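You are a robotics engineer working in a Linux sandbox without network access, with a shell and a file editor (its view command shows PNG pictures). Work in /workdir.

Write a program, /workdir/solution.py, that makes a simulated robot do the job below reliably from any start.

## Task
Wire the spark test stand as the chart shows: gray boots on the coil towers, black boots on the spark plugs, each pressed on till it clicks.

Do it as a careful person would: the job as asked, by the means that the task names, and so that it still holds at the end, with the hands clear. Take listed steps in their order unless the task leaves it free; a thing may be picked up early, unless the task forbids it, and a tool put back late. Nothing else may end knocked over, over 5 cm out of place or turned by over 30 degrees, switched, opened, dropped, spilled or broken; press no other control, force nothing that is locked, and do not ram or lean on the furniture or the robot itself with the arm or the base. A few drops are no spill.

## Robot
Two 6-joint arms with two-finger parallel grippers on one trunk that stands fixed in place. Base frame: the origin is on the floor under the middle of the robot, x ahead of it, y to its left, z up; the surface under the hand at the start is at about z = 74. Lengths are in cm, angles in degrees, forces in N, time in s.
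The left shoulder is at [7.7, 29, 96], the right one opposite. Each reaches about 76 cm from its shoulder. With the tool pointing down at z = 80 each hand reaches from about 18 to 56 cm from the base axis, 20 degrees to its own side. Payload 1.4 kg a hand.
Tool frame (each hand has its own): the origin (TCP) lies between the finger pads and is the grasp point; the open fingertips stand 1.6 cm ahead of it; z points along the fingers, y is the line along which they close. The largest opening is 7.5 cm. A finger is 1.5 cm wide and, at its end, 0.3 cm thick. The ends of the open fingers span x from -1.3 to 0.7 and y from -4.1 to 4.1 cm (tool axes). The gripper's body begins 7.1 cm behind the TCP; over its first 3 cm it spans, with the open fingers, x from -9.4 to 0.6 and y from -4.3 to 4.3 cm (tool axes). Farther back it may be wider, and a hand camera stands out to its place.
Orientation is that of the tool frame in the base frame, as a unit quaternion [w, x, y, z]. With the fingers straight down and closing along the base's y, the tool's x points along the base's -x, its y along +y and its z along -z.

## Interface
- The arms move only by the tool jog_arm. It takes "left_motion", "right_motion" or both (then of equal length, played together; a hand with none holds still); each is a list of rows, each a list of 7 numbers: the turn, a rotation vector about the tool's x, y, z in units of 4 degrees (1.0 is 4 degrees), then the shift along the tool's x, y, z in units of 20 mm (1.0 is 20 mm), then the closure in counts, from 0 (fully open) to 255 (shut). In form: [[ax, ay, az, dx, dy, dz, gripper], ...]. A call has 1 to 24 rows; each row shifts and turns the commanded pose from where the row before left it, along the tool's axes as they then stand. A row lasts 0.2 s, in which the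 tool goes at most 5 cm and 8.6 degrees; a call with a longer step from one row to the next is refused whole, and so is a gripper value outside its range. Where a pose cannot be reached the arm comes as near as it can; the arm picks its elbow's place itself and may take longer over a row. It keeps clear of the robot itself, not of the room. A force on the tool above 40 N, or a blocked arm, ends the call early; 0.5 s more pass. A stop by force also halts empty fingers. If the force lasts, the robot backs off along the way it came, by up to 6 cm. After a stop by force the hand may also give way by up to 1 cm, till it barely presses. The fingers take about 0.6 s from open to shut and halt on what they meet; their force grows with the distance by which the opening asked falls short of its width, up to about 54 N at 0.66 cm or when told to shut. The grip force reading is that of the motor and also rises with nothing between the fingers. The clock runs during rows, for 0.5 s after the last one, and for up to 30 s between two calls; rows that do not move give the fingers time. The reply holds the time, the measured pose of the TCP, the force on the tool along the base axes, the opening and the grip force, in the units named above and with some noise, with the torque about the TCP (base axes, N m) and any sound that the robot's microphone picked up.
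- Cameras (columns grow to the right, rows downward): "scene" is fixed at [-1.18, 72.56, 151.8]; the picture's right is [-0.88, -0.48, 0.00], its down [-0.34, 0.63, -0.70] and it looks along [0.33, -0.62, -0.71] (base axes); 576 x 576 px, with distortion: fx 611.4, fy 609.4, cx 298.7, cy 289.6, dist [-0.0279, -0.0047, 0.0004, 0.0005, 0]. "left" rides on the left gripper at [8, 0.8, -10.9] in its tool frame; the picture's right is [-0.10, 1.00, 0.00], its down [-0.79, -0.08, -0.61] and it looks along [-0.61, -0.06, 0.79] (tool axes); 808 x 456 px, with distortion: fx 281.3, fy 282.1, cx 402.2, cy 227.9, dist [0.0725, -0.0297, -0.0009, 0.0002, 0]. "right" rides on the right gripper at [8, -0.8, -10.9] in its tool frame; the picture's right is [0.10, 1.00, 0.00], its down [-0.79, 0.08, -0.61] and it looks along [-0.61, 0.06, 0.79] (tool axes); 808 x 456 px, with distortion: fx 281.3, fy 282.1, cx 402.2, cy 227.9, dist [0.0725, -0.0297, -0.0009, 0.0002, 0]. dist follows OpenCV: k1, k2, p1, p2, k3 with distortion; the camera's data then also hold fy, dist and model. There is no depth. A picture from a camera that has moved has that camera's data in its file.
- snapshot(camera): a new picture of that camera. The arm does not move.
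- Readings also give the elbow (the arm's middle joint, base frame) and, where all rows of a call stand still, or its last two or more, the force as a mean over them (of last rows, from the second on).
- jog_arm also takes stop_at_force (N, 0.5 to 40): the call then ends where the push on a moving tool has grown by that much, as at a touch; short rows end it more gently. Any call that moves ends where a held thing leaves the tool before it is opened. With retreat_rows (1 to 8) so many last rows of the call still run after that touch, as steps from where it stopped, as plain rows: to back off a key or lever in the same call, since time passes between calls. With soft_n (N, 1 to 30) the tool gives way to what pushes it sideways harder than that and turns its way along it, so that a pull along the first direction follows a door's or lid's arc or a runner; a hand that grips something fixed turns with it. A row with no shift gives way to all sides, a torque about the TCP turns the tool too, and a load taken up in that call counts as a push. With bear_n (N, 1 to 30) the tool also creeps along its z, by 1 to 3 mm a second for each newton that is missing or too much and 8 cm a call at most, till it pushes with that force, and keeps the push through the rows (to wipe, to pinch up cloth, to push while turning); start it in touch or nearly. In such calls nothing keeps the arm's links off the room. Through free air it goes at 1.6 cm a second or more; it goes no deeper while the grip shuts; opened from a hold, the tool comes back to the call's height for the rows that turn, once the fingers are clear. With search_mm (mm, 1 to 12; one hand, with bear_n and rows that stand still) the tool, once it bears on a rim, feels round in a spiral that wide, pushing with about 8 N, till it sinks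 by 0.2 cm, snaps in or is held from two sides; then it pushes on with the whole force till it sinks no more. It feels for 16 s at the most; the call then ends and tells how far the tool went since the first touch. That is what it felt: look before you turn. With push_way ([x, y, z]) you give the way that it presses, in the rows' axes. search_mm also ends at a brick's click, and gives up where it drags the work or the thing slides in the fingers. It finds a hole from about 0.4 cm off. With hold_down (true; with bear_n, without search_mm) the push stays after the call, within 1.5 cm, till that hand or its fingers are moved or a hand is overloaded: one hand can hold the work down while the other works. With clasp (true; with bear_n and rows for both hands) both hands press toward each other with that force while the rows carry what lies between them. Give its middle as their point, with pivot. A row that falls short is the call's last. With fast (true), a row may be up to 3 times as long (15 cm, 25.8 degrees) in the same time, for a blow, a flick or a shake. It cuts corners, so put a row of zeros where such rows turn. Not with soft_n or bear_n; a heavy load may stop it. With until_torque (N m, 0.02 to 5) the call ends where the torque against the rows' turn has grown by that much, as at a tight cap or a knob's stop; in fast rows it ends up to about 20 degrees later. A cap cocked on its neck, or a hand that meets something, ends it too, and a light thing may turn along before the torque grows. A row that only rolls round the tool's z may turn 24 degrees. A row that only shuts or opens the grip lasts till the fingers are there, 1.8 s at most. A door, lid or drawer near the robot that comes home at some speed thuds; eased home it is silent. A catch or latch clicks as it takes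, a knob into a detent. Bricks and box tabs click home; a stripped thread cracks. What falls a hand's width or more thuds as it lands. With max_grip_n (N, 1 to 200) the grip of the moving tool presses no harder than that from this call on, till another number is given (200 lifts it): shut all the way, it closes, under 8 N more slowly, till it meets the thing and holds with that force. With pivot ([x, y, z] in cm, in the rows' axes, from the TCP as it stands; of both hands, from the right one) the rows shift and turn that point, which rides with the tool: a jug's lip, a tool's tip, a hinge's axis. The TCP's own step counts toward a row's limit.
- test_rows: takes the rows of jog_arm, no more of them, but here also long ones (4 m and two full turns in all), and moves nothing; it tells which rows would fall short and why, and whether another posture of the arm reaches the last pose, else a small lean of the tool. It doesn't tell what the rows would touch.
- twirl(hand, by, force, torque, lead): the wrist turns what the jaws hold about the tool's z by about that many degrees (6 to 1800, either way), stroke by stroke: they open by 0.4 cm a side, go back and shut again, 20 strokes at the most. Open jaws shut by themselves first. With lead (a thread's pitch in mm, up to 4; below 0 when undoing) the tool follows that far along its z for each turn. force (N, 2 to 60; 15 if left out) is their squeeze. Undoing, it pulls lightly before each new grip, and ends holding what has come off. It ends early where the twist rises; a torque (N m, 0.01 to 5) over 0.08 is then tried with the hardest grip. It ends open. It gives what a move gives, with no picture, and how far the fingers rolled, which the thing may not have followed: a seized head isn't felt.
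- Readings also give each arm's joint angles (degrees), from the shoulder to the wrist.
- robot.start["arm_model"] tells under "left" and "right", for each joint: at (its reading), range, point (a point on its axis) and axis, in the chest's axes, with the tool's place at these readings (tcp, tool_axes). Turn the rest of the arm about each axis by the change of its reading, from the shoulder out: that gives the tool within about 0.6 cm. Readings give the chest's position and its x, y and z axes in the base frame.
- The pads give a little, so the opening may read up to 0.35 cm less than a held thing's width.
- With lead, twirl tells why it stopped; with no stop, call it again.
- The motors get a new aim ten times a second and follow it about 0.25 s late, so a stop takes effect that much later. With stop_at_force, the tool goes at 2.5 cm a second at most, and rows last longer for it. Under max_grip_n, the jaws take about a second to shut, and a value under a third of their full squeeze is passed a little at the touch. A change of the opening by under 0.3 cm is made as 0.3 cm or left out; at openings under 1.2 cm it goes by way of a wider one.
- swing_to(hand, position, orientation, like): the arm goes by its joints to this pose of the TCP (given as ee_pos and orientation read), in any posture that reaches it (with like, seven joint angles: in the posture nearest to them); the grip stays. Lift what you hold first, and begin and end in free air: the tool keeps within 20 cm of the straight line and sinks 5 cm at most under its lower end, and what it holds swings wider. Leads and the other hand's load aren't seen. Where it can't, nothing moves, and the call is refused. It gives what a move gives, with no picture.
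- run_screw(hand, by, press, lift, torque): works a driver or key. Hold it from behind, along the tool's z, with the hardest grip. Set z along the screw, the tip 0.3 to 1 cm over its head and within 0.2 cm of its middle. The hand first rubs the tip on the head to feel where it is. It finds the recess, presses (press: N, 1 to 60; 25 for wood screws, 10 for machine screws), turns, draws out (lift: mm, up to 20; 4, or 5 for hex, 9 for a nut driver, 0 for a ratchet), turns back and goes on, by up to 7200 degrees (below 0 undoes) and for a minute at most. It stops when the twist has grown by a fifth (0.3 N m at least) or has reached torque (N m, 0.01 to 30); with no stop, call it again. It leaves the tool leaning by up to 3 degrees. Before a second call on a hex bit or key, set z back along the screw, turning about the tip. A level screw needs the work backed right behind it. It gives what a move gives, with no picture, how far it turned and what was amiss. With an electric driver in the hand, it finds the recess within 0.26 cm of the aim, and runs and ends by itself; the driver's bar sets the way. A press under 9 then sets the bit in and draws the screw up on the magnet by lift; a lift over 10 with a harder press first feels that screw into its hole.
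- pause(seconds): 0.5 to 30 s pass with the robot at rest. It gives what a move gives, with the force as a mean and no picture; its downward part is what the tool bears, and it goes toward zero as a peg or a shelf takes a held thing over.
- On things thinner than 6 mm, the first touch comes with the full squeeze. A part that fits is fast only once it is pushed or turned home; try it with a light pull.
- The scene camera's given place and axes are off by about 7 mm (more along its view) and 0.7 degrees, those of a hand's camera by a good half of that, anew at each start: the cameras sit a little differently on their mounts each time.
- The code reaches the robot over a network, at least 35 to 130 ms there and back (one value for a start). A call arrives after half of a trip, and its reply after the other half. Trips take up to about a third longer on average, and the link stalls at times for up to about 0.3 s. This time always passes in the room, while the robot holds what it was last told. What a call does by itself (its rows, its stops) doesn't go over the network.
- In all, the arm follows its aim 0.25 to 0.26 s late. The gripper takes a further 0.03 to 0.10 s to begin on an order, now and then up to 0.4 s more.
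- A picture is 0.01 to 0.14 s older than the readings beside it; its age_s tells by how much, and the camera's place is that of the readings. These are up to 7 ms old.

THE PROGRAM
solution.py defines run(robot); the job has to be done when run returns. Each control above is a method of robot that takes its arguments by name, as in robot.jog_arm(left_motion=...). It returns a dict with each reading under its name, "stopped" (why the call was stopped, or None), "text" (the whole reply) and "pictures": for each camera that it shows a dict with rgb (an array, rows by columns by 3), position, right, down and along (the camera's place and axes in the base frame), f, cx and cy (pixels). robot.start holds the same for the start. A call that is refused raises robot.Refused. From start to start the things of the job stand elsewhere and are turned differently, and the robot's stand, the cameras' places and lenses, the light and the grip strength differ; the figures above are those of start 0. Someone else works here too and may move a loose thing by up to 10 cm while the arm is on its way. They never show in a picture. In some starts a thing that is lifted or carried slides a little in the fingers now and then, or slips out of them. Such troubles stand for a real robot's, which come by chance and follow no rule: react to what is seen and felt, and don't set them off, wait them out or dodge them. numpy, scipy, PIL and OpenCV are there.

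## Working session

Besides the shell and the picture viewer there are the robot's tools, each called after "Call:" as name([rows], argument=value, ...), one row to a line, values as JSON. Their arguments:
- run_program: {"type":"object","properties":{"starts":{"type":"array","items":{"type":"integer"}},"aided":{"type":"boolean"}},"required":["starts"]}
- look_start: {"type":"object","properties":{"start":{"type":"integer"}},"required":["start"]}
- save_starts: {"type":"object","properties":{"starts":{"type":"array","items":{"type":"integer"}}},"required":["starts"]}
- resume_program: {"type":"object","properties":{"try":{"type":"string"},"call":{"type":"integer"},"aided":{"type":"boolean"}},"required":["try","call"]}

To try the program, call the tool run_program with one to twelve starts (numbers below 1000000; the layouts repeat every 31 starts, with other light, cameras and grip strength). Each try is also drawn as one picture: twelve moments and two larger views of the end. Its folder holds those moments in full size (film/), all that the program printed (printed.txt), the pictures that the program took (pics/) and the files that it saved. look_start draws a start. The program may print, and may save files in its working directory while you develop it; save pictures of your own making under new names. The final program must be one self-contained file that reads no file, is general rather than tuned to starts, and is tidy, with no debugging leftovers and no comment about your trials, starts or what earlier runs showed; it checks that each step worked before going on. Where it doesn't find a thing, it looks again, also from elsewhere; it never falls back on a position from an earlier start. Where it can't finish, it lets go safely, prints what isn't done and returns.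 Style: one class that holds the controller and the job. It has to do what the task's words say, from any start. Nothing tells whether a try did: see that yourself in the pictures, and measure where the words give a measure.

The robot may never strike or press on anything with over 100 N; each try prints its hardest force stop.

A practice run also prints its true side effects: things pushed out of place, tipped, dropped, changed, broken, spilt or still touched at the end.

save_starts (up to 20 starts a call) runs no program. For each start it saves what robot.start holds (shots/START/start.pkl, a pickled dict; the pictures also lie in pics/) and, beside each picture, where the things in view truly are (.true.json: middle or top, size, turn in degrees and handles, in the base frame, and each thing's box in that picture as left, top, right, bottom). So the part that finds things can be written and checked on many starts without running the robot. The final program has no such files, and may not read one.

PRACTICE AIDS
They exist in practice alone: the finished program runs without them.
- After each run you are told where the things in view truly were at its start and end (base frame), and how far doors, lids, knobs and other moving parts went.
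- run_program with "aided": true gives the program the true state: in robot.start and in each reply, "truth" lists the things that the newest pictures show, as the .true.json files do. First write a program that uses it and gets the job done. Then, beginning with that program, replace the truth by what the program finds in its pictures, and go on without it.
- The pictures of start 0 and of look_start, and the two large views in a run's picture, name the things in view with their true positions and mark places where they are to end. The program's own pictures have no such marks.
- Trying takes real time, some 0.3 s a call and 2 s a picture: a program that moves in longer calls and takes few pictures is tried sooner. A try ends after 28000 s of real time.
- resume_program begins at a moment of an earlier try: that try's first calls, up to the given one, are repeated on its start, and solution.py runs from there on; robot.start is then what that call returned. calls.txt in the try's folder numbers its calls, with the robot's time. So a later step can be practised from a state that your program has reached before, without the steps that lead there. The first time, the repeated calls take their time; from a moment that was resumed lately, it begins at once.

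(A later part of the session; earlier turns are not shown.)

```bash
cd /workdir && sed -n 598,660p runs/033_start456/log.txt | cut -c1-260
```

```text
    plan g[14.48 19.02  0.75] yaw-85 up2 m1.04 -> left cost 3.37 grip [1.68 0.22 0.9 ] y0 l-14 p13 cpu 0.1
    plan g[ 0.19 26.81  0.9 ] yaw-74 up-1 m1.04 -> left cost 0.00 grip [1.68 0.   0.93] y-0 l0 p13 cpu 0.1
    plan g[28.63 32.72  0.42] yaw-55 up8 m1.04 -> left cost 0.12 grip [1.68 0.   0.93] y-0 l0 p13 cpu 0.1
    # LEAD look 118 g[ 0.19 26.81  0.9 ] yaw-74 up-1 m1.04 wing 1 ends 2 others 2
    # PINCHPLAN cost 0.62 [-3.82 41.05  1.66] y83 l0 p-0
    plan g[ 0.19 26.81  0.9 ] yaw-74 up-1 m1.04 -> left cost 0.04 grip [2.44 0.   0.68] y-0 l0 p5 cpu 0.1
    plan g[ 0.19 26.81  0.9 ] yaw-74 up-1 m1.04 -> left cost 0.38 grip [ 2.35 -0.12  0.95] y-0 l7 p9 cpu 0.1
    travel c504 t849 l [-0.42 26.31  6.8 ] y-75 l7 p8 err [ 0.3   0.31 -0.12] q [ 27.  11. 135.  25.  91. -51.]
    look 119 c505 l share 0.00 at [-0.13 26.62  6.68] y-75 l7 p8 corr [0. 0. 0.] [0. 0. 0.] gap 3.24 cpu 1.4
    plan g[ 0.24 26.99  0.99] yaw-74 up-2 m1.00 -> left cost 0.38 grip [ 2.35 -0.12  0.95] y-0 l7 p9 cpu 0.1
    reach c508 [-0.03 26.53  4.11] y-74 l7 p7 [ 0.12  0.26 -0.1 ] [ 0.08  0.08 -0.11] [ 0.01  0.02 -0.01] F [1.8, 0.8, -1.4]
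    look 120 c509 l share 0.00 at [-0.02 26.55  4.1 ] y-74 l7 p7 corr [0. 0. 0.] [0. 0. 0.] gap 3.24 cpu 1.5
    reach c511 [ 0.16 26.58  2.01] y-74 l7 p7 [-0.17  0.01 -0.07] [ 0.06 -0.02 -0.06] F [-1.8, 0.9, 0.7]
    look 121 c512 l share 0.00 at [ 0.22 26.56  1.95] y-74 l7 p7 corr [0. 0. 0.] [0. 0. 0.] gap 3.24 cpu 1.6
    boot g[ 0.24 27.03  1.07] yaw-74 up-2 m1.04 
    squeeze gap 1.21 56.9
    follow c514 [-0.05 26.48  5.64] y-75 l7 p7 F [0.8, 0.9, -2.4] gap 1.21
    # LAY (-1, -1.3)
    follow c516 [  0.78 -28.63  23.12] y42 l-73 p12 F [-2.6, 7.8, 0.2] gap 1.21
    travel c516 t868 l [  0.45 -28.87  23.79] y45 l-74 p9 err [ 0.33  0.24 -0.67] q [ 73.  54.  65.  -7. 127.  95.]
      !! call 517 None ["left hand out of reach, approached as far as the arm can: row 9 (row 9: the arm would meet the robot's body; short by 3.2 cm and 0.0 degrees)"]
    follow c517 [ -4.2  -24.58  12.44] y42 l-73 p11 F [1.4, -1.2, -1.2] gap 1.21
    # NOTE c517 look 121 the arm was stopped on its way
      !! call 518 None ["left hand out of reach, approached as far as the arm can: row 1 (row 1: the arm would meet the robot's body; short by 2.1 cm and 0.0 degrees)"]
      !! call 520 None ["left hand out of reach, approached as far as the arm can: row 2 (row 2: the arm would meet the robot's body; short by 0.5 cm and 0.0 degrees)"]
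    reach c520 [ -6.08 -23.19  13.28] y44 l-74 p10 [ 0.62 -0.03 -0.11] F [3.1, -5.0, -2.8]
      !! call 521 None ["left hand out of reach, approached as far as the arm can: row 1 (row 1: the arm would meet the robot's body; short by 1.1 cm and 0.0 degrees)"]
    reach c521 [ -5.46 -23.21  16.17] y45 l-74 p9 [-0.01 -0.03 -2.86] F [1.2, -0.4, -2.9]
== op 11 H->H c521 t874 real 1980
      !! call 522 None ['left hand out of reach, approached as far as the arm can: row 6 (row 6: the arm would meet the other arm; short by 0.5 cm and 0.0 degrees)']
    # NOTE c522 look 121 the arm was stopped on its way
      !! call 523 None ['left hand out of reach, approached as far as the arm can: row 1 (row 1: the arm would meet the other arm; short by 1.2 cm and 0.0 degrees)']
    reach c523 [ -7.12 -21.87  29.73] y44 l-74 p10 [ 1.96 -1.35 -0.54] F [2.5, -3.0, -0.9]
    reach c524 [ -5.16 -23.22  32.19] y44 l-74 p10 [ 0.04  0.09 -0.38] F [1.3, 2.5, -2.9]
== op 12 H->H c524 t878 real 1985
      !! swing 527
    travel c527 t887 l [-11.11  59.22  26.94] y62 l-2 p5 err [ 0.03  0.02 -0.04] q [-58.   5.  92.  80.  90.   0.]
    travel c529 t893 r [ -4.93 -26.12  15.55] y90 l0 p-0 err [ 0.11 -0.01  0.02] q [  5. -15. 136.  56.  87. -86.]
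    look 122 c530 r share 0.83 at [ -4.76 -26.18  15.53] y90 l0 p-0 corr [ 0.05 -0.05 -0.04] [-0.03 -0.02 -0.14] gap 2.92 cpu 1.5
    travel c531 t897 r [ 15.07 -26.12  15.55] y90 l0 p-0 err [0.13 0.01 0.03] q [  2.  28.  87.  61.  87. -89.]
    look 123 c532 r share 0.96 at [ 15.06 -25.97  15.5 ] y90 l-0 p-0 corr [-0.15  0.14 -0.08] [ 0.1  -0.19  0.29] gap 2.92 cpu 1.4
    travel c533 t900 r [ 13.07 -40.12  15.55] y90 l0 p-0 err [ 0.09 -0.15  0.14] q [ -19.   28.   88.   62.   87. -110.]
    look 124 c534 r share -1.00 at [ 13.16 -40.26  15.69] y90 l0 p-0 corr [0. 0. 0.] [0. 0. 0.] gap 2.92 cpu 1.4
    travel c535 t904 r [ -5.18 -39.84  15.55] y75 l0 p-0 err [ 0.11 -0.14 -0.07] q [ -32.   -5.  129.   54.   87. -108.]
    look 125 c536 r share -1.00 at [ -5.07 -39.98  15.48] y75 l0 p-0 corr [0. 0. 0.] [0. 0. 0.] gap 2.92 cpu 1.5
    loose b[ -1.2  -26.35   0.79] yaw37 up-1 m1.04; g[  1.25 -29.73   1.09] yaw39 up-0 m1.04
    plan g[  1.25 -29.73   1.09] yaw39 up-0 m1.04 -> right cost 0.00 grip [1.75 0.   0.96] y-0 l0 p9 cpu 0.2
    # LEAD look 125 g[  1.25 -29.73   1.09] yaw39 up-0 m1.04 wing 1 ends 2 others 0
    # PINCHPLAN cost 0.63 [ -9.28 -38.36   1.66] y22 l0 p-0
    plan g[  1.25 -29.73   1.09] yaw39 up-0 m1.04 -> right cost 0.02 grip [2.39 0.   0.66] y-0 l0 p9 cpu 0.2
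    plan g[  1.25 -29.73   1.09] yaw39 up-0 m1.04 -> right cost 0.23 grip [ 2.48 -0.24  0.97] y-0 l14 p1 cpu 0.1
    travel c538 t910 r [  2.48 -30.6    6.91] y39 l14 p1 err [ 0.19 -0.12  0.11] q [-14.  27. 112.  48.  78. -55.]
    look 126 c539 r share 0.87 at [  2.85 -30.74   6.91] y39 l13 p1 corr [ 0.18 -0.02 -0.11] [-0.06 -0.11  0.01] gap 3.2 cpu 1.6
    plan g[  1.23 -29.71   1.04] yaw38 up-0 m0.92 -> right cost 0.34 grip [ 2.48 -0.24  0.97] y-0 l14 p1 cpu 0.2
    reach c541 [  2.02 -30.07   4.14] y38 l14 p1 [ 0.16 -0.15  0.02] [-0.07  0.06 -0.09] F [2.1, -1.4, -0.3]
    look 127 c542 r share 0.93 at [  1.9  -30.02   4.02] y38 l14 p1 corr [-0.06 -0.01 -0.03] [-0.06 -0.1  -0.1 ] gap 3.2 cpu 2.1
    reach c544 [  1.63 -29.61   1.96] y39 l14 p-0 [-0.11  0.1  -0.06] [-0.01  0.04  0.05] F [-0.7, -0.1, -0.7]
    look 128 c545 r share 0.87 at [  1.63 -29.58   2.07] y39 l14 p0 corr [ 0.01 -0.01  0.06] [0.09 0.01 0.05] gap 3.2 cpu 1.7
    boot g[  1.11 -29.77   1.03] yaw39 up-2 m1.03 
    squeeze gap 1.25 57.3
    follow c547 [  2.45 -30.26   5.91] y39 l15 p0 F [1.0, 0.1, -2.3] gap 1.25
    # LAY (-1, -1.3)
    follow c549 [ 24.46 -44.58  23.72] y44 l-74 p4 F [0.6, -0.1, 1.3] gap 1.25
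```

View /workdir/runs/033_start456/film.png

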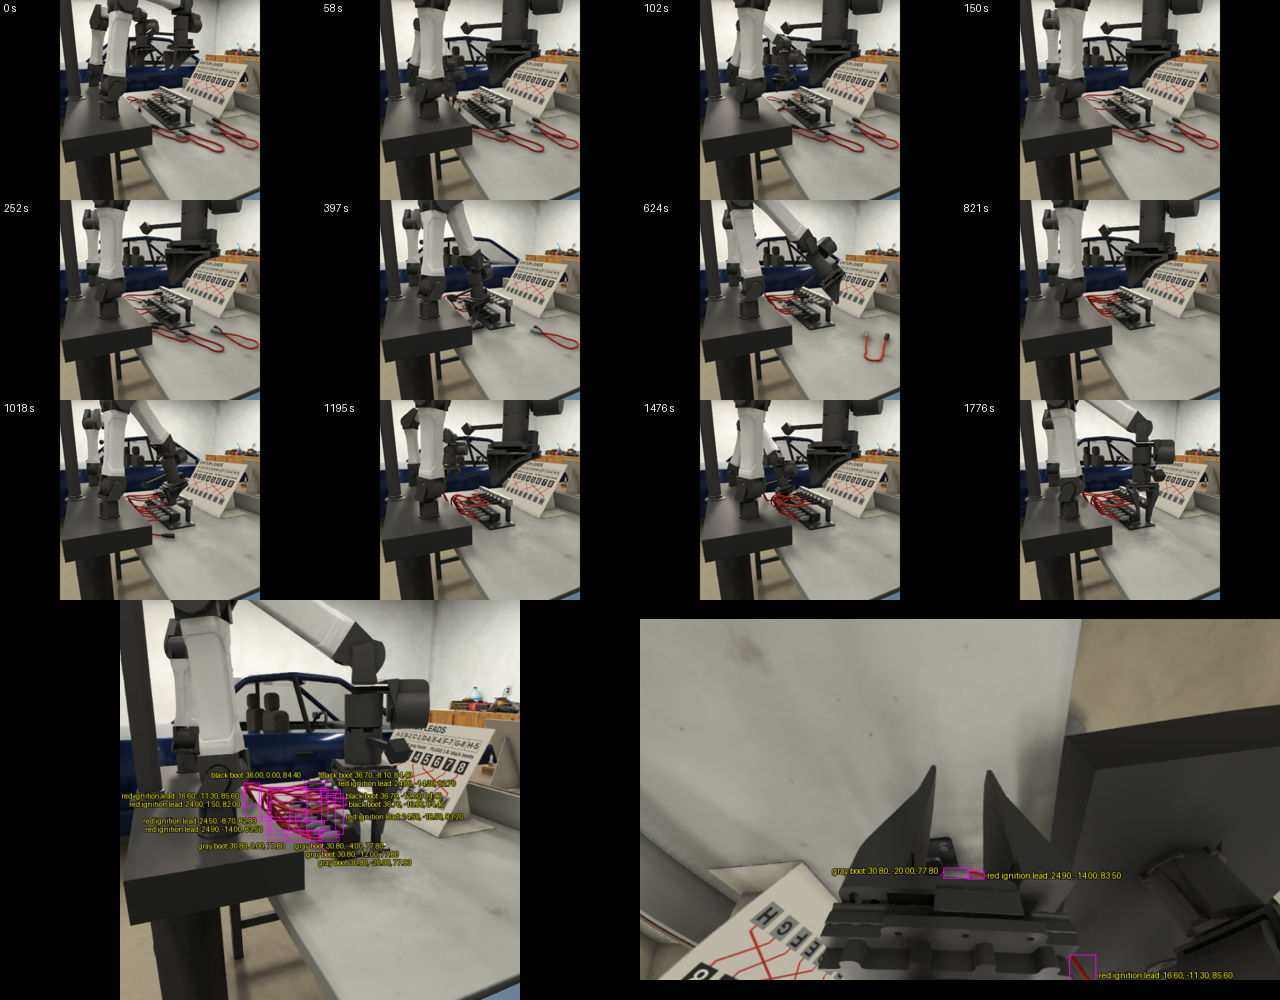

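```bash
cd /workdir && sed -n 222,345p runs/033_start456/log.txt | grep -v "mouth \[.*lag" | cut -c1-230
```

```text
    reach c183 [ 5.91  2.07 16.14] y0 l0 p17 [ 0.36 -0.09 -0.23] [0.13 0.08 0.1 ] F [1.2, -1.6, 1.2]
    look 41 c184 l share 0.77 at [ 6.17  2.19 16.2 ] y-0 l1 p17 corr [ 0.13  0.04 -0.04] [0.11 0.13 0.02] gap 2.92 cpu 2.5
    seen 4 b[ 5.57  2.02 10.34] yaw0 up-1 m1.04 mouth [ 2.26  0.03 -0.05]
== op 4 F->F c184 t296 real 584
    travel c185 t302 l [-11.03  59.29  26.97] y62 l-2 p5 err [ 0.11  0.24 -0.03] q [-58.   6.  91.  80.  90.   0.]
    travel c187 t308 r [ -4.93 -26.12  15.55] y90 l0 p-0 err [-0.13 -0.07  0.01] q [  5. -15. 137.  56.  87. -86.]
    look 42 c188 r share 0.80 at [ -4.97 -26.22  15.56] y90 l0 p-0 corr [ 0.09 -0.04 -0.  ] [-0.08 -0.   -0.05] gap 3.24 cpu 2.1
    travel c189 t313 r [ 15.07 -26.12  15.55] y90 l0 p-0 err [ 0.08 -0.09  0.05] q [  2.  28.  88.  61.  87. -89.]
    look 43 c190 r share 0.96 at [ 15.06 -26.08  15.53] y90 l-0 p-0 corr [-0.09  0.13 -0.07] [ 0.09 -0.22  0.32] gap 3.24 cpu 2.4
    travel c191 t318 r [ 13.07 -40.12  15.55] y90 l0 p-0 err [-0.15 -0.09  0.18] q [ -19.   28.   88.   62.   87. -110.]
    look 44 c192 r share -1.00 at [ 12.93 -40.2   15.73] y90 l0 p0 corr [0. 0. 0.] [0. 0. 0.] gap 3.24 cpu 1.5
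    travel c193 t324 r [ -5.18 -39.84  15.55] y75 l0 p-0 err [ 0.08 -0.08  0.05] q [ -32.   -5.  128.   54.   87. -108.]
    look 45 c194 r share -1.00 at [ -5.11 -39.92  15.6 ] y75 l0 p-0 corr [0. 0. 0.] [0. 0. 0.] gap 3.24 cpu 1.7
    loose b[  3.9  -25.29   0.76] yaw117 up-1 m1.04; b[ -5.28 -14.61   0.89] yaw124 up-1 m1.02; g[ -8.63 -17.36   1.12] yaw122 up0 m0.98; g[  1.15 -26.81   0.96] yaw109 up-1 m0.98; g[ 16.   -29.86   0.95] yaw118 up1 m0.96; g[  0.1
    plan g[ -8.63 -17.36   1.12] yaw122 up0 m0.98 -> right cost 2.76 grip [ 1.75 -0.36  0.89] y-0 l22 p9 cpu 0.3
    plan g[  1.15 -26.81   0.96] yaw109 up-1 m0.98 -> right cost 1.49 grip [ 1.75 -0.12  0.95] y-0 l7 p9 cpu 0.3
    plan g[ 16.   -29.86   0.95] yaw118 up1 m0.96 -> right cost 9.54 grip [ 1.75 -0.23  0.93] y-0 l14 p9 cpu 0.5
    # LEAD look 45 g[  1.15 -26.81   0.96] yaw109 up-1 m0.98 wing -1 ends 2 others 2
    plan g[  1.15 -26.81   0.96] yaw109 up-1 m0.98 -> right cost 1.49 grip [ 1.75 -0.12  0.95] y-0 l7 p9 cpu 0.3
    # PINCHPLAN cost 0.64 [ 10.24 -37.72   1.66] y-74 l0 p-0
    plan g[  1.15 -26.81   0.96] yaw109 up-1 m0.98 -> right cost 1.00 grip [2.41 0.   0.98] y-0 l0 p5 cpu 0.1
    plan g[  1.15 -26.81   0.96] yaw109 up-1 m0.98 -> right cost 1.00 grip [2.41 0.   0.98] y-0 l0 p5 cpu 0.1
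    travel c195 t334 r [  1.01 -26.42   6.94] y109 l0 p4 err [-0.03 -0.12  0.12] q [  -0.    7.  138.   33.   84. -111.]
    look 46 c196 r share 0.63 at [  1.11 -26.37   6.99] y109 l-0 p4 corr [ 0.14  0.17 -0.07] [-0.23 -0.37  0.02] gap 3.24 cpu 2.6
    plan g[  1.07 -26.84   1.04] yaw112 up-1 m0.98 -> right cost 0.94 grip [2.48 0.   1.  ] y-0 l0 p1 cpu 0.2
    reach c197 [  1.37 -26.24   4.23] y112 l0 p-0 [-0.06 -0.06  0.01] F [4.1, -1.9, -2.5]
    look 47 c198 r share 0.74 at [  1.28 -26.59   4.44] y111 l0 p0 corr [-0.04 -0.29  0.2 ] [-0.04  0.28 -0.2 ] gap 3.24 cpu 1.5
    reach c201 [  1.03 -26.49   2.07] y112 l0 p0 [-0.08 -0.12  0.14] [-0.09 -0.14  0.08] [-0.09 -0.09  0.05] F [-1.5, 1.1, 12.8]
    look 48 c202 r share 0.88 at [  0.94 -26.52   2.22] y112 l0 p-0 corr [-0.    0.06  0.09] [-0.24 -0.06  0.14] gap 3.2 cpu 3.0
    boot g[  0.92 -26.93   1.07] yaw112 up-0 m0.91 
    squeeze gap 0.78 57.1
    # NOTE c203 look 48 the fingers missed the boot
    reach c205 [  1.7  -26.35   4.77] y112 l-1 p-1 [ 0.16  0.14 -0.14] F [0.3, -0.5, -3.8]
    reach c206 [  1.86 -26.22   7.64] y112 l-1 p-0 [-0.05  0.16 -0.19] F [0.1, -0.5, -2.8]
== op 5 F->F c206 t345 real 681
    travel c207 t348 r [ -4.93 -26.12  15.55] y90 l0 p-0 err [0.23 0.07 0.05] q [  4. -15. 136.  56.  86. -87.]
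    look 49 c208 r share 0.83 at [ -4.59 -26.05  15.57] y90 l-0 p1 corr [ 0.11 -0.01 -0.03] [ 0.04 -0.01 -0.12] gap 3.2 cpu 1.6
    travel c209 t352 r [ 15.07 -26.12  15.55] y90 l0 p-0 err [ 0.03 -0.01 -0.  ] q [  2.  28.  88.  61.  86. -89.]
    look 50 c210 r share 0.89 at [ 14.96 -25.98  15.46] y90 l-0 p1 corr [-0.15  0.14 -0.09] [ 0.12 -0.14  0.33] gap 3.2 cpu 2.5
    travel c211 t357 r [ 13.07 -40.12  15.55] y90 l0 p-0 err [ 0.07 -0.1  -0.12] q [ -19.   28.   88.   61.   87. -110.]
    look 51 c212 r share -1.00 at [ 13.14 -40.22  15.43] y90 l0 p0 corr [0. 0. 0.] [0. 0. 0.] gap 3.2 cpu 1.7
    travel c213 t363 r [ -5.18 -39.84  15.55] y75 l0 p-0 err [ 0.02  0.05 -0.16] q [ -32.   -5.  129.   54.   87. -108.]
    look 52 c214 r share -1.00 at [ -5.16 -39.79  15.39] y75 l0 p0 corr [0. 0. 0.] [0. 0. 0.] gap 3.2 cpu 1.4
    loose b[ -4.89 -14.64   0.83] yaw122 up-1 m1.02; g[ -8.13 -17.94   1.42] yaw122 up-1 m0.97; g[ 16.02 -29.89   0.96] yaw118 up2 m0.94; b[  2.58 -28.1    0.83] yaw77 up-0 m0.25; g[ -8.78 -21.33   0.98] yaw85 up-1 m-0.25; b[ 15.3
    plan g[ -8.13 -17.94   1.42] yaw122 up-1 m0.97 -> right cost 0.75 grip [ 1.75 -0.36  0.89] y-0 l22 p9 cpu 0.6
    plan g[ 16.02 -29.89   0.96] yaw118 up2 m0.94 -> right cost 10.42 grip [ 1.75 -0.23  0.93] y-0 l14 p9 cpu 0.6
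    # LEAD look 52 g[ -8.13 -17.94   1.42] yaw122 up-1 m0.97 wing -1 ends 2 others 1
    plan g[ -8.13 -17.94   1.42] yaw122 up-1 m0.97 -> right cost 0.75 grip [ 1.75 -0.36  0.89] y-0 l22 p9 cpu 0.8
    plan g[ -8.13 -17.94   1.42] yaw122 up-1 m0.97 -> right cost 0.75 grip [ 1.75 -0.36  0.89] y-0 l22 p9 cpu 0.9
    travel c215 t374 r [ -6.11 -16.97   6.95] y122 l22 p8 err [ 0.1  -0.02  0.24] q [ 27.  17. 130.  53.  81. -96.]
    look 53 c216 r share 0.83 at [ -5.78 -16.84   7.09] y122 l22 p8 corr [ 0.23  0.14 -0.1 ] [-0.17 -0.43  0.25] gap 3.2 cpu 3.0
    plan g[ -8.54 -17.43   1.08] yaw122 up-0 m0.98 -> right cost 3.74 grip [ 1.75 -0.36  0.89] y-0 l22 p9 cpu 0.6
    reach c218 [ -7.75 -17.32   4.2 ] y122 l22 p8 [ 0.03 -0.23  0.21] [ 0.06 -0.04  0.02] F [0.0, -2.1, 0.9]
    look 54 c219 r share 0.96 at [ -7.63 -17.46   4.15] y122 l22 p8 corr [ 0.07 -0.1  -0.07] [-0.21 -0.22 -0.24] gap 3.2 cpu 2.4
    reach c220 [ -8.43 -17.77   2.18] y122 l22 p8 [ 0.02  0.05 -0.03] F [0.9, -0.1, 1.5]
    look 55 c221 r share 0.94 at [ -8.41 -17.69   2.16] y122 l22 p8 corr [0.   0.03 0.  ] [ 0.01 -0.01 -0.09] gap 3.2 cpu 1.8
    boot g[ -8.5  -17.44   1.05] yaw123 up-1 m1.04 
    squeeze gap 1.99 57.3
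    follow c223 [ -7.3  -17.32   5.99] y122 l23 p7 F [0.8, -0.7, -1.5] gap 1.95
    follow c224 [ -6.16 -26.29  24.99] y75 l0 p10 F [2.0, -1.3, 0.5] gap 1.29
    travel c224 t391 r [ -6.08 -26.28  25.  ] y74 l0 p10 err [-0.08 -0.01 -0.01] q [ -5. -20. 117.  79.  77. -81.]
    follow c226 [ -5.34 -14.04   5.2 ] y0 l0 p9 F [0.1, 0.1, 0.0] gap 1.25
    follow c227 [-3.76 -6.15  4.87] y0 l0 p9 F [-1.5, -1.8, 0.9] gap 1.87
    travel c227 t400 r [-3.69 -6.    4.76] y0 l0 p10 err [-0.07 -0.15  0.1 ] q [ 38.  16. 133.  21.  93.  36.]
    look 56 c228 r share 0.84 at [-3.76 -6.24  4.84] y-0 l0 p9 corr [ 0.   -0.09 -0.02] [-0.02  0.19 -0.08] gap 1.87 cpu 1.8
    # NOTE c228 look 56 the boot has turned in the fingers
    reach c233 [ -8.   -18.15   5.06] y122 l24 p8 [-0.12 -0.18  0.16] F [-1.2, -1.0, -0.4]
    reach c234 [ -8.11 -18.33   8.22] y122 l24 p8 [-0.13 -0.17  0.11] F [0.0, 1.3, -2.2]
== op 6 F->F c234 t418 real 913
    travel c235 t421 r [ -4.93 -26.12  15.55] y90 l0 p-0 err [-0.04  0.05  0.09] q [  4. -15. 136.  56.  86. -87.]
    look 57 c236 r share 0.80 at [ -4.92 -25.97  15.6 ] y90 l0 p1 corr [ 0.04  0.1  -0.05] [0.09 0.09 0.07] gap 3.24 cpu 1.8
    travel c237 t427 r [ 15.07 -26.12  15.55] y90 l0 p-0 err [-0.14  0.02  0.04] q [  2.  28.  88.  61.  86. -89.]
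    look 58 c238 r share 0.90 at [ 14.78 -25.92  15.52] y90 l0 p1 corr [-0.15  0.18 -0.08] [ 0.14 -0.06  0.31] gap 3.24 cpu 2.1
    travel c239 t431 r [ 13.07 -40.12  15.55] y90 l0 p-0 err [-0.08 -0.09  0.04] q [ -19.   28.   88.   62.   87. -110.]
    look 59 c240 r share -1.00 at [ 12.99 -40.21  15.6 ] y89 l0 p1 corr [0. 0. 0.] [0. 0. 0.] gap 3.24 cpu 1.4
    travel c241 t436 r [ -5.18 -39.84  15.55] y75 l0 p-0 err [0.11 0.09 0.08] q [ -32.   -5.  129.   54.   87. -108.]
    look 60 c242 r share -1.00 at [ -5.07 -39.75  15.63] y75 l-0 p0 corr [0. 0. 0.] [0. 0. 0.] gap 3.24 cpu 1.4
    loose g[ 16.03 -29.94   1.  ] yaw116 up-0 m0.96; g[ -2.24 -25.89   0.99] yaw106 up-0 m0.62; b[ -2.36 -18.93   0.82] yaw148 up-0 m0.30; b[  2.   -12.79   0.86] yaw86 up-0 m-0.13; g[ -3.45 -20.92   0.8 ] yaw140 up-5 m-0.15; g[ -
    travel c244 t449 r [-9.12 -5.07 15.55] y-0 l0 p-0 err [0.19 0.06 0.1 ] q [ 43.   2. 121.  54.  87.  42.]
    look 61 c245 r share 0.96 at [-8.93 -5.09 15.68] y0 l-0 p0 corr [ 0.   -0.07  0.02] [-0.07 -0.01 -0.18] gap 3.24 cpu 2.1
    travel c246 t458 r [ -7.85 -24.53  15.26] y60 l15 p-0 err [-0.01 -0.02  0.15] q [  1.  -4. 130.  64.  79. -61.]
    look 62 c247 r share 1.00 at [ -7.75 -24.6   15.46] y60 l15 p0 corr [ 0.11 -0.04  0.05] [-0.08 -0.33  0.1 ] gap 3.24 cpu 1.7
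    travel c248 t462 r [ -9.4  -48.38  15.55] y55 l0 p-0 err [-0.06  0.13  0.22] q [ -52.    3.  120.   55.   87. -108.]
    look 63 c249 r share -1.00 at [ -9.46 -48.26  15.77] y55 l0 p0 corr [0. 0. 0.] [0. 0. 0.] gap 3.24 cpu 1.7
    travel c250 t465 r [  8.75 -50.73  15.55] y70 l0 p-0 err [ 0.02 -0.08  0.14] q [ -35.   33.   80.   64.   87. -106.]
    look 64 c251 r share -1.00 at [  8.77 -50.82  15.69] y70 l-0 p-0 corr [0. 0. 0.] [0. 0. 0.] gap 3.24 cpu 1.5
    travel c252 t469 r [ 23.06 -36.58  15.12] y55 l0 p10 err [ 0.12 -0.04  0.1 ] q [-15.  55.  41.  77.  78. -71.]
    look 65 c253 r share 0.78 at [ 22.85 -36.44  14.99] y55 l-0 p10 corr [-0.34  0.18 -0.23] [ 0.07  0.06 -0.01] gap 3.24 cpu 1.9
    loose b[  1.63 -24.39   0.82] yaw110 up-1 m1.04; g[ -2.47 -26.22   0.92] yaw110 up-1 m1.04; g[ 16.18 -29.88   1.11] yaw118 up1 m0.94; g[-11.61  -3.13   0.96] yaw79 up-1 m0.36; g[ 8.08 10.15  0.79] yaw-78 up-4 m-0.20
    plan g[ -2.47 -26.22   0.92] yaw110 up-1 m1.04 -> right cost 0.27 grip [ 1.75 -0.12  0.95] y-0 l7 p9 cpu 0.1
    plan g[ 16.18 -29.88   1.11] yaw118 up1 m0.94 -> right cost 7.41 grip [ 1.75 -0.36  0.89] y-0 l22 p9 cpu 0.1
    # LEAD look 65 g[ -2.47 -26.22   0.92] yaw110 up-1 m1.04 wing -1 ends 2 others 1
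    plan g[ -2.47 -26.22   0.92] yaw110 up-1 m1.04 -> right cost 0.27 grip [ 1.75 -0.12  0.95] y-0 l7 p9 cpu 0.1
    plan g[ -2.47 -26.22   0.92] yaw110 up-1 m1.04 -> right cost 0.27 grip [ 1.75 -0.12  0.95] y-0 l7 p9 cpu 0.1
    travel c254 t477 r [ -1.71 -26.17   6.84] y110 l7 p8 err [0.03 0.05 0.17] q [  -0.    8.  137.   41.   82. -111.]
    look 66 c255 r share 0.69 at [ -1.53 -25.96   6.91] y110 l6 p7 corr [ 0.16  0.16 -0.09] [-0.03 -0.53  0.05] gap 3.24 cpu 2.3
    plan g[ -2.4  -26.16   1.09] yaw108 up-1 m0.92 -> right cost 0.10 grip [ 1.75 -0.12  0.95] y-0 l7 p9 cpu 0.1
    reach c257 [ -1.93 -26.34   4.22] y108 l7 p8 [0.02 0.01 0.16] [ 0.02 -0.13  0.  ] F [0.1, 0.6, 1.0]
    look 67 c258 r share 0.82 at [ -1.96 -26.64   4.41] y108 l7 p8 corr [-0.04 -0.17  0.19] [-0.2   0.1  -0.03] gap 3.24 cpu 1.8
    reach c259 [ -2.4  -26.5    2.03] y109 l7 p9 [ 0.01 -0.06 -0.01] F [0.4, -0.1, 2.4]
    look 68 c260 r share 0.71 at [ -2.34 -26.47   1.95] y109 l7 p9 corr [ 0.05  0.1  -0.07] [ 0.   -0.03 -0.05] gap 3.24 cpu 1.5
    boot g[ -2.56 -26.14   1.05] yaw109 up0 m1.04 
    squeeze gap 1.25 56.9
    follow c262 [ -1.81 -26.36   5.8 ] y110 l7 p9 F [0.8, -0.9, -4.8] gap 1.25
    follow c263 [ -6.14 -26.42  24.89] y75 l0 p9 F [1.2, -0.3, 0.4] gap 1.25
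    travel c263 t488 r [ -6.1  -26.37  24.91] y74 l0 p9 err [-0.04 -0.05 -0.01] q [ -5. -20. 117.  78.  78. -80.]
    follow c265 [ -5.4  -14.05   5.01] y0 l-0 p9 F [-0.8, 0.8, -0.8] gap 1.25
    follow c266 [-3.74 -6.01  4.73] y0 l0 p9 F [-1.7, -2.0, -0.5] gap 1.91
    travel c266 t497 r [-3.78 -6.    4.67] y0 l0 p9 err [ 0.04 -0.01  0.07] q [ 38.  16. 133.  21.  92.  36.]
    look 69 c267 r share 0.90 at [-3.77 -6.09  4.7 ] y-0 l0 p9 corr [-0.04 -0.08 -0.03] [-0.02  0.25 -0.09] gap 1.91 cpu 1.9
    held moved 0.03 grip [ 1.74 -0.03  0.91] y0 l-0 p9 mouth [-1.32 -6.07  3.78] 
    reach c268 [-3.76 -6.03  4.67] y0 l-0 p9 [-0.03 -0.03  0.03] F [-2.0, -3.4, -0.1]
    reach c270 [-3.06 -6.03  4.67] y0 l-0 p9 [ 0.1  -0.02  0.09] [ 0.04 -0.06  0.03] F [0.3, 0.3, 1.4]
    look 70 c271 r share 0.90 at [-3.04 -6.08  4.71] y0 l-0 p9 corr [-0.01  0.02  0.02] [-0.02  0.01  0.1 ] gap 1.91 cpu 4.4
    held moved 0.01 grip [ 1.73 -0.04  0.91] y0 l-0 p9 mouth [-0.57 -6.05  3.82] 
    slide F 3.2
```

```bash
cd /workdir/dev && python two.py f 2 33:456:56,57,61,69 && cat two.py | head -40
```

```text
# two.py mode cols run:start:n ...
from vv import *
mode=sys.argv[1]; ims=[]; lab=[]
for a in sys.argv[3:]:
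    run,s,ns=a.split(':')
    for n in ids(ns):
        v,d=loadv(run,s,n); sc={'z':2.2,'f':1,'m':1.3,'s':.66}[mode]; im=bgr(v,sc,.7)
        if mode in 'fm':
            try: dots(im,project(v,clear_edges(v,stand_model(),v.hidden|v.red)[0]),sc,(0,255,255),0)
            except Exception: pass
        for b in d['loose']: draw_boot(im,v,b,sc)
        for pose,b0,b in d['fits'][-1:]:
            v.pose=pose; draw_boot(im,v,b,sc,False)
        if d['held'] is not None:
            v.pose=d['mount']; h=d['held']; dots(im,np.vstack([rim_pixels(v,h,0,CABLE),rim_pixels(v,h,*PROFILE[h.kind][-1])]),sc,(0,255,0),1)
        if mode=='z': im=im[int(70*sc):int(270*sc),int(335*sc):int(470*sc)]
        if mode=='m': im=im[0:int(300*sc),int(230*sc):int(575*sc)]
        ims.append(im); lab.append(f'{s}:{n}')
show(ims,int(sys.argv[2]),1,lab)
```

View /workdir/dev/z.png

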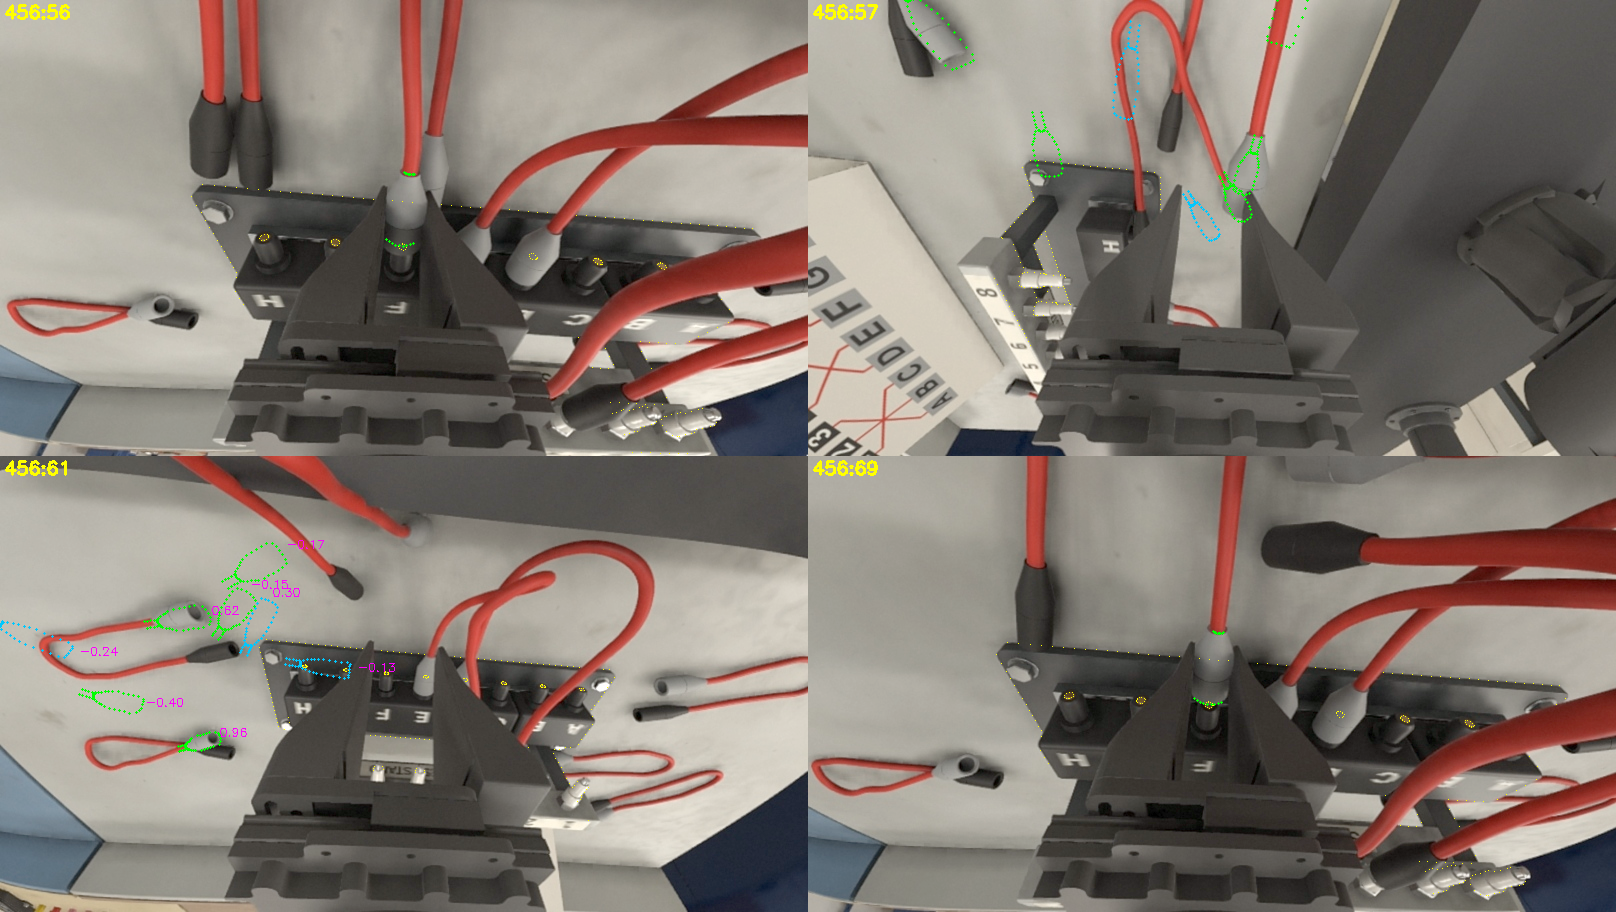

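```bash
cd /workdir && ctx(){ sed -n "$(($2-$3)),$(($2+${4:-1}))p" runs/033_start$1/log.txt | grep -v "mouth \[.*lag" | cut -c1-200; echo -----------; }; ctx 438 1005 16; ctx 453 906 36; ctx 457 906 16
```

```text
    look 167 c804 l share 0.89 at [22.19 23.93  4.29] y-77 l-0 p14 corr [-0.06 -0.06  0.01] [-0.05 -0.1  -0.  ] gap 3.26 cpu 1.4
    reach c806 [22.07 24.    1.94] y-78 l0 p12 [0.06 0.02 0.2 ] [-0.01  0.   -0.03] F [-5.0, 1.4, 0.1]
    look 168 c807 l share 0.82 at [22.19 24.25  2.04] y-78 l0 p12 corr [0.13 0.24 0.13] [-0.2  -0.24  0.18] gap 3.26 cpu 1.2
    boot g[22.26 23.61  1.09] yaw-78 up-0 m1.04 
    squeeze gap 1.25 53.7
    follow c809 [22.3  24.29  6.06] y-77 l-0 p12 F [12.6, -5.5, -1.6] gap 1.25
    follow c810 [-6.09 26.64 24.87] y-75 l-0 p13 F [2.0, -0.2, 1.1] gap 1.25
    travel c810 t1232 l [-6.17 26.62 24.95] y-74 l0 p13 err [ 0.08  0.02 -0.08] q [ 38.  -7. 108.  71.  84. -38.]
    follow c812 [-5.6  18.33  4.89] y-0 l1 p12 F [2.8, -3.5, -1.8] gap 1.25
    follow c813 [-3.71 10.14  4.95] y-0 l-7 p13 F [-0.3, 2.5, 3.4] gap 1.25
    travel c813 t1241 l [-4.04 10.12  4.7 ] y-0 l-7 p13 err [0.33 0.02 0.25] q [ 52.  31. 111.  28.  97.  50.]
    look 169 c814 l share 0.96 at [-3.64 10.3   4.9 ] y-0 l-7 p13 corr [ 0.08  0.16 -0.05] [ 0.04 -0.14  0.09] gap 1.25 cpu 1.5
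    held COVERED 0.00 grip [ 1.46 -0.    0.95] y0 l0 p13 mouth [-0.89 10.18  3.98] 
    reach c816 [-4.04 10.12  4.7 ] y-0 l-7 p13 [0.39 0.03 0.01] [0.31 0.02 0.03] F [2.3, -0.3, 1.5]
    reach c820 [-3.34 10.12  4.7 ] y-0 l-7 p13 [-0.21  0.13 -0.01] [-0.16  0.13 -0.12] [-0.11  0.15 -0.02] [-0.06  0.04  0.04] F [-2.4, 2.5, 1.6]
    look 170 c821 l share 0.89 at [-3.51 10.1   4.7 ] y-0 l-7 p13 corr [-0.11 -0.05 -0.03] [ 0.06 -0.1  -0.24] gap 1.95 cpu 1.3
    # NOTE c821 look 170 the boot has slipped
    reach c826 [22.07 24.28  4.46] y-78 l0 p12 [ 0.03 -0.29 -0.21] F [1.0, 0.1, -2.2]
-----------
    held COVERED 0.00 grip [ 2.   -0.    0.88] y0 l0 p32 mouth [-0.76 10.22  3.45] 
    reach c720 [-2.8  10.11  4.63] y0 l-7 p32 [-0.16  0.09 -0.12] [-0.17 -0.07 -0.09] [-0.09 -0.13  0.01] [ 0.04 -0.04  0.11] F [0.2, 2.2, -0.4]
    look 150 c721 l share 0.91 at [-2.78 10.    4.74] y0 l-7 p32 corr [-0.01 -0.07 -0.  ] [-0.02 -0.06 -0.11] gap 1.96 cpu 1.9
    held COVERED 0.00 grip [ 2.   -0.    0.88] y0 l0 p32 mouth [-0.58  9.9   3.87] 
    slide B 3.2
      !! call 738 stopped in row 3 (left hand): the force on the tool passed its limit at 40 N (the readings are from after the stop); the commanded pose is now the measured one ['stopped in row 3 (le
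    slide B -0.5
    reach c749 [-3.5  10.11  4.83] y0 l-7 p32 [1.4  0.07 0.38] [0.59 0.01 0.24] F [-1.2, 3.2, 0.2]
    reach c753 [-2.8  10.11  4.83] y0 l-7 p32 [0.14 0.09 0.11] [0.17 0.2  0.07] [0.18 0.2  0.04] [0.12 0.16 0.  ] F [-1.5, 4.0, 1.1]
    look 151 c754 l share 0.91 at [-2.83 10.11  4.83] y-0 l-7 p32 corr [-0.15 -0.16 -0.01] [-0.22 -0.03 -0.4 ] gap 0.5 cpu 2.0
    # NOTE c754 look 151 the boot has slipped
    reach c761 [22.92 27.19  6.32] y-84 l1 p35 [-0.39 -0.18  2.83] [-0.34 -0.03  2.16] [-0.15 -0.    2.14] F [-3.3, 0.7, -0.6]
-----------
    look 155 c735 l share 0.77 at [-2.36 25.61  4.09] y-108 l-0 p26 corr [0.01 0.03 0.03] [-0.04  0.02 -0.02] gap 3.25 cpu 1.5
    reach c737 [-2.36 25.68  1.87] y-108 l0 p26 [ 0.03 -0.08  0.19] [-0.02 -0.06 -0.09] F [0.5, 0.0, 1.6]
    look 156 c738 l share 0.67 at [-2.36 25.51  1.78] y-108 l-0 p26 corr [ 0.02 -0.11  0.01] [-0.07  0.05 -0.18] gap 3.25 cpu 1.3
    boot g[-2.29 25.65  1.06] yaw-108 up-1 m1.04 
    squeeze gap 1.24 52.1
    follow c740 [-2.44 25.49  5.55] y-108 l0 p26 F [2.4, -0.6, -0.9] gap 1.29
    follow c741 [-6.05 25.74 24.73] y-58 l-1 p27 F [-2.9, -0.6, -1.5] gap 1.25
    travel c741 t1021 l [-5.92 25.88 24.73] y-57 l0 p27 err [-0.13 -0.14  0.  ] q [  6.  -2. 105.  62.  71. -51.]
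    follow c742 [-5.94 13.93 10.06] y0 l0 p27 F [0.5, -0.6, 2.1] gap 1.25
    follow c743 [-3.05  9.97  4.9 ] y-0 l-7 p28 F [0.8, 0.0, 3.5] gap 1.71
    travel c743 t1028 l [-3.26 10.09  4.48] y0 l-7 p27 err [ 0.21 -0.12  0.42] q [ 35.  26. 123.   5. 102.  31.]
    look 157 c744 l share 0.97 at [-3.07 10.02  4.91] y-0 l-8 p28 corr [-0.03  0.05  0.  ] [-0.25 -0.31 -0.2 ] gap 1.71 cpu 2.0
    held COVERED 0.00 grip [ 2.24 -0.    0.73] y-0 l0 p27 mouth [-1.1   9.92  4.22] 
    reach c746 [-3.26 10.09  4.48] y0 l-7 p27 [0.22 0.03 0.23] [ 0.19 -0.01  0.18] F [-1.0, 0.6, 2.1]
    reach c750 [-2.56 10.09  4.48] y0 l-7 p27 [-0.24  0.13 -0.04] [-0.18  0.15 -0.01] [-0.13  0.03 -0.09] [-0.12 -0.01 -0.14] F [1.1, -0.5, 0.4]
    look 158 c751 l share 0.95 at [-2.69 10.14  4.24] y-0 l-7 p27 corr [-0.02  0.06 -0.1 ] [ 0.11 -0.01  0.05] gap 1.93 cpu 1.7
    # NOTE c751 look 158 the boot has slipped
    reach c756 [-2.27 26.65  3.77] y-108 l1 p26 [ 0.12 -0.03 -0.09] F [3.0, 0.3, -0.3]
-----------
```

```bash
cd /workdir && ctx(){ sed -n "$(($2-$3)),$(($2+${4:-1}))p" runs/033_start$1/log.txt | grep -v "mouth \[.*lag" | cut -c1-200; echo -----------; }; ctx 438 380 10 0; ctx 449 924 10 0; ctx 457 787 10 0; ctx 459 906 10 0; ctx 438 841 12 0; ctx 437 555 12 0
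```

```text
    look 66 c286 r share 0.80 at [ -4.08 -19.21   6.98] y-41 l0 p3 corr [-0.04 -0.02  0.09] [ 0.27 -0.17 -0.3 ] gap 2.94 cpu 1.4
    plan b[ -4.61 -18.96   0.87] yaw-41 up-2 m1.04 -> right cost 0.13 grip [2.95 0.   0.96] y-0 l0 p9 cpu 0.2
    reach c287 [ -4.27 -19.26   4.01] y-41 l0 p7 [-0.08 -0.02  0.05] F [1.6, -0.8, -0.5]
    look 67 c288 r share 0.76 at [ -4.38 -19.23   4.  ] y-41 l0 p7 corr [-0.03  0.05 -0.07] [ 0.17  0.03 -0.07] gap 2.94 cpu 1.4
    reach c289 [ -4.34 -19.19   1.82] y-41 l0 p7 [-0.01 -0.04  0.1 ] F [0.8, -1.1, 1.3]
    look 68 c290 r share 0.93 at [ -4.28 -19.25   1.91] y-41 l0 p8 corr [ 0.07 -0.02 -0.02] [-0.3  -0.26  0.04] gap 2.94 cpu 1.5
    boot b[ -4.59 -18.9    0.9 ] yaw-41 up-2 m1.04 
    squeeze gap 1.63 53.4
      !! call 292 stopped in row 3 (right hand): the held thing left the tool; the commanded pose is now the measured one ['stopped in row 3 (right hand): the held thing left the tool; the commanded p
    follow c292 [ -4.13 -19.34   5.9 ] y-41 l-0 p8 F [1.8, 0.0, -0.8] gap 0.0
    # NOTE c292 look 68 the arm was stopped on its way
-----------
    plan b[-3.1  18.18  0.86] yaw19 up-1 m1.04 -> left cost 0.15 grip [2.58 0.   0.93] y-0 l0 p13 cpu 0.1
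    reach c776 [-3.05 18.2   3.98] y19 l0 p12 [0.09 0.32 0.08] [ 0.12  0.12 -0.02] [-0.05 -0.11 -0.04] F [1.0, -0.7, -0.7]
    look 156 c777 l share 0.90 at [-2.99 18.23  3.86] y19 l0 p12 corr [ 0.11  0.14 -0.08] [ 0.05 -0.05  0.17] gap 2.92 cpu 1.6
    reach c778 [-3.1  18.17  1.83] y19 l0 p12 [-0.07 -0.1  -0.05] F [1.0, 0.1, 1.6]
    look 157 c779 l share 0.92 at [-3.1  18.1   1.73] y19 l0 p12 corr [ 0.07  0.02 -0.05] [-0.01 -0.24 -0.02] gap 2.92 cpu 1.9
    boot b[-3.09 18.17  0.88] yaw19 up-1 m1.04 
    squeeze gap 1.66 55.7
    follow c781 [-3.08 18.32  5.39] y19 l-0 p12 F [2.4, -2.3, -1.3] gap 1.66
      !! call 782 stopped in row 5 (left hand): the held thing left the tool; the commanded pose is now the measured one ['stopped in row 5 (left hand): the held thing left the tool; the commanded pos
    follow c782 [-2.97 18.11 14.26] y19 l-0 p12 F [2.0, -0.7, -1.5] gap 0.0
    # NOTE c782 look 157 the arm was stopped on its way
-----------
    look 131 c646 l share 0.85 at [-3.57 16.65  6.88] y34 l-1 p12 corr [ 0.11 -0.03  0.06] [-0.21 -0.38  0.01] gap 2.92 cpu 2.2
    plan b[-4.09 16.32  0.87] yaw34 up-2 m1.04 -> left cost 0.11 grip [2.88 0.   0.93] y-0 l0 p13 cpu 0.1
    reach c648 [-3.77 16.54  3.99] y34 l0 p11 [-0.21  0.08 -0.04] [ 0.04  0.01 -0.02] F [-2.6, 1.7, 0.3]
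    look 132 c649 l share 0.83 at [-3.67 16.66  3.94] y35 l-0 p12 corr [ 0.06  0.12 -0.03] [ 0.06 -0.1   0.16] gap 2.92 cpu 1.8
    reach c650 [-3.84 16.48  1.81] y34 l0 p11 [0.07 0.   0.07] F [0.1, -0.1, 1.4]
    look 133 c651 l share 0.90 at [-3.69 16.58  1.85] y34 l-0 p12 corr [ 0.08  0.1  -0.04] [ 0.08 -0.08 -0.  ] gap 2.92 cpu 1.4
    boot b[-4.07 16.29  0.9 ] yaw34 up-2 m1.02 
    squeeze gap 1.65 51.9
      !! call 653 stopped in row 3 (left hand): the held thing left the tool; the commanded pose is now the measured one ['stopped in row 3 (left hand): the held thing left the tool; the commanded pos
    follow c653 [-3.52 16.6   5.81] y34 l0 p11 F [0.3, -0.5, -1.9] gap 0.0
    # NOTE c653 look 133 the arm was stopped on its way
-----------
    plan b[-4.63 15.9   0.87] yaw38 up-1 m1.04 -> left cost 0.14 grip [3.01 0.   0.98] y-0 l0 p5 cpu 0.2
    reach c724 [-4.22 16.21  4.04] y38 l0 p4 [-0.09  0.05  0.1 ] F [-0.7, 0.0, 0.9]
    look 137 c725 l share 0.83 at [-4.3  16.27  4.05] y38 l-0 p3 corr [ 0.01  0.01 -0.09] [-0.06 -0.09  0.16] gap 2.95 cpu 2.4
    reach c726 [-4.28 16.16  1.84] y38 l0 p3 [-0.05  0.1   0.06] F [0.3, 1.0, 1.7]
    look 138 c727 l share 0.91 at [-4.24 16.27  1.85] y38 l-0 p4 corr [ 0.09  0.01 -0.06] [ 0.16 -0.15 -0.01] gap 2.95 cpu 2.2
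    boot b[-4.62 15.85  0.88] yaw38 up-2 m1.04 
    squeeze gap 1.65 55.2
    follow c729 [-4.04 16.29  5.75] y38 l-0 p3 F [-0.9, -1.1, -1.3] gap 1.65
      !! call 730 stopped in row 6 (left hand): the held thing left the tool; the commanded pose is now the measured one ['heard: thud', 'stopped in row 6 (left hand): the held thing left the tool; th
    follow c730 [-2.03 13.68 14.93] y28 l-0 p3 F [2.4, -1.4, -0.1] gap 0.0
    # NOTE c730 look 138 the arm was stopped on its way
-----------
    look 138 c672 l share 0.79 at [-6.74 30.79  4.03] y-102 l0 p13 corr [ 0.02  0.09 -0.06] [-0.07 -0.1   0.29] gap 3.23 cpu 1.8
    reach c673 [-6.73 30.68  1.96] y-101 l0 p12 [ 0.02 -0.1  -0.1 ] F [0.1, 1.2, 0.7]
    look 139 c674 l share 0.79 at [-6.68 30.56  1.83] y-101 l0 p12 corr [ 0.02 -0.02 -0.03] [-0.08 -0.12 -0.02] gap 3.23 cpu 1.4
    boot g[-6.77 30.33  1.03] yaw-101 up-1 m1.04 
    squeeze gap 1.25 53.0
    follow c676 [-6.63 30.66  5.75] y-101 l0 p12 F [-0.3, 0.3, -1.6] gap 1.22
    follow c677 [-6.1  26.26 24.62] y-75 l-1 p13 F [-1.6, 1.6, -2.3] gap 1.25
    travel c677 t1019 l [-6.07 26.25 24.79] y-74 l0 p13 err [-0.03  0.01 -0.17] q [ 38.  -7. 109.  70.  83. -38.]
    follow c679 [-5.22 13.99  4.69] y0 l0 p13 F [-1.9, 1.5, -0.2] gap 1.25
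    follow c680 [-3.18  6.41  4.31] y0 l-6 p14 F [0.5, -2.8, -1.4] gap 1.76
    travel c680 t1028 l [-3.65  6.1   4.55] y-0 l-7 p13 err [ 0.47  0.31 -0.23] q [ 55.  37. 101.  31.  99.  53.]
    look 140 c681 l share 0.93 at [-3.27  6.46  4.26] y0 l-6 p13 corr [-0.09  0.06 -0.05] [ 0.21  0.06 -0.12] gap 1.76 cpu 1.9
    # NOTE c681 look 140 the boot has turned in the fingers
-----------
    look 94 c416 r share 0.83 at [ -2.39 -25.73   4.23] y90 l0 p12 corr [-0.12  0.1   0.01] [-0.1   0.06  0.13] gap 3.24 cpu 1.6
    reach c419 [ -2.42 -25.7    1.94] y92 l0 p11 [-0.33  0.1   0.04] [ 0.37 -0.06 -0.07] [ 0.27 -0.03 -0.09] F [-0.6, -0.4, -0.2]
    look 95 c420 r share 0.76 at [ -2.12 -25.83   1.87] y92 l-1 p11 corr [ 0.04 -0.1   0.01] [-0.19 -0.04 -0.09] gap 3.24 cpu 1.4
    boot g[ -2.56 -25.25   1.06] yaw89 up2 m0.96 
    squeeze gap 1.57 57.1
    follow c422 [ -2.23 -25.95   5.89] y92 l-0 p10 F [0.7, 0.6, -2.4] gap 1.54
    follow c423 [ -5.92 -26.46  24.86] y75 l-0 p8 F [2.3, -1.0, 0.3] gap 1.54
    travel c423 t729 r [ -6.15 -26.54  24.83] y74 l0 p8 err [0.23 0.08 0.02] q [-14. -16. 115.  80.  85. -91.]
    follow c425 [ -5.58 -14.01   4.92] y0 l0 p8 F [-3.2, -0.4, 0.3] gap 1.54
    follow c426 [-3.84 -6.01  4.68] y0 l0 p8 F [-0.9, 2.0, 1.0] gap 1.89
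    travel c426 t738 r [-3.96 -6.    4.59] y0 l0 p8 err [ 0.12 -0.01  0.09] q [ 31.  13. 137.  21.  97.  29.]
    look 96 c427 r share 0.85 at [-3.87 -6.02  4.63] y0 l0 p8 corr [-0.04 -0.01 -0.05] [-0.03  0.22  0.14] gap 1.89 cpu 1.7
    # NOTE c427 look 96 the boot has turned in the fingers
-----------
```

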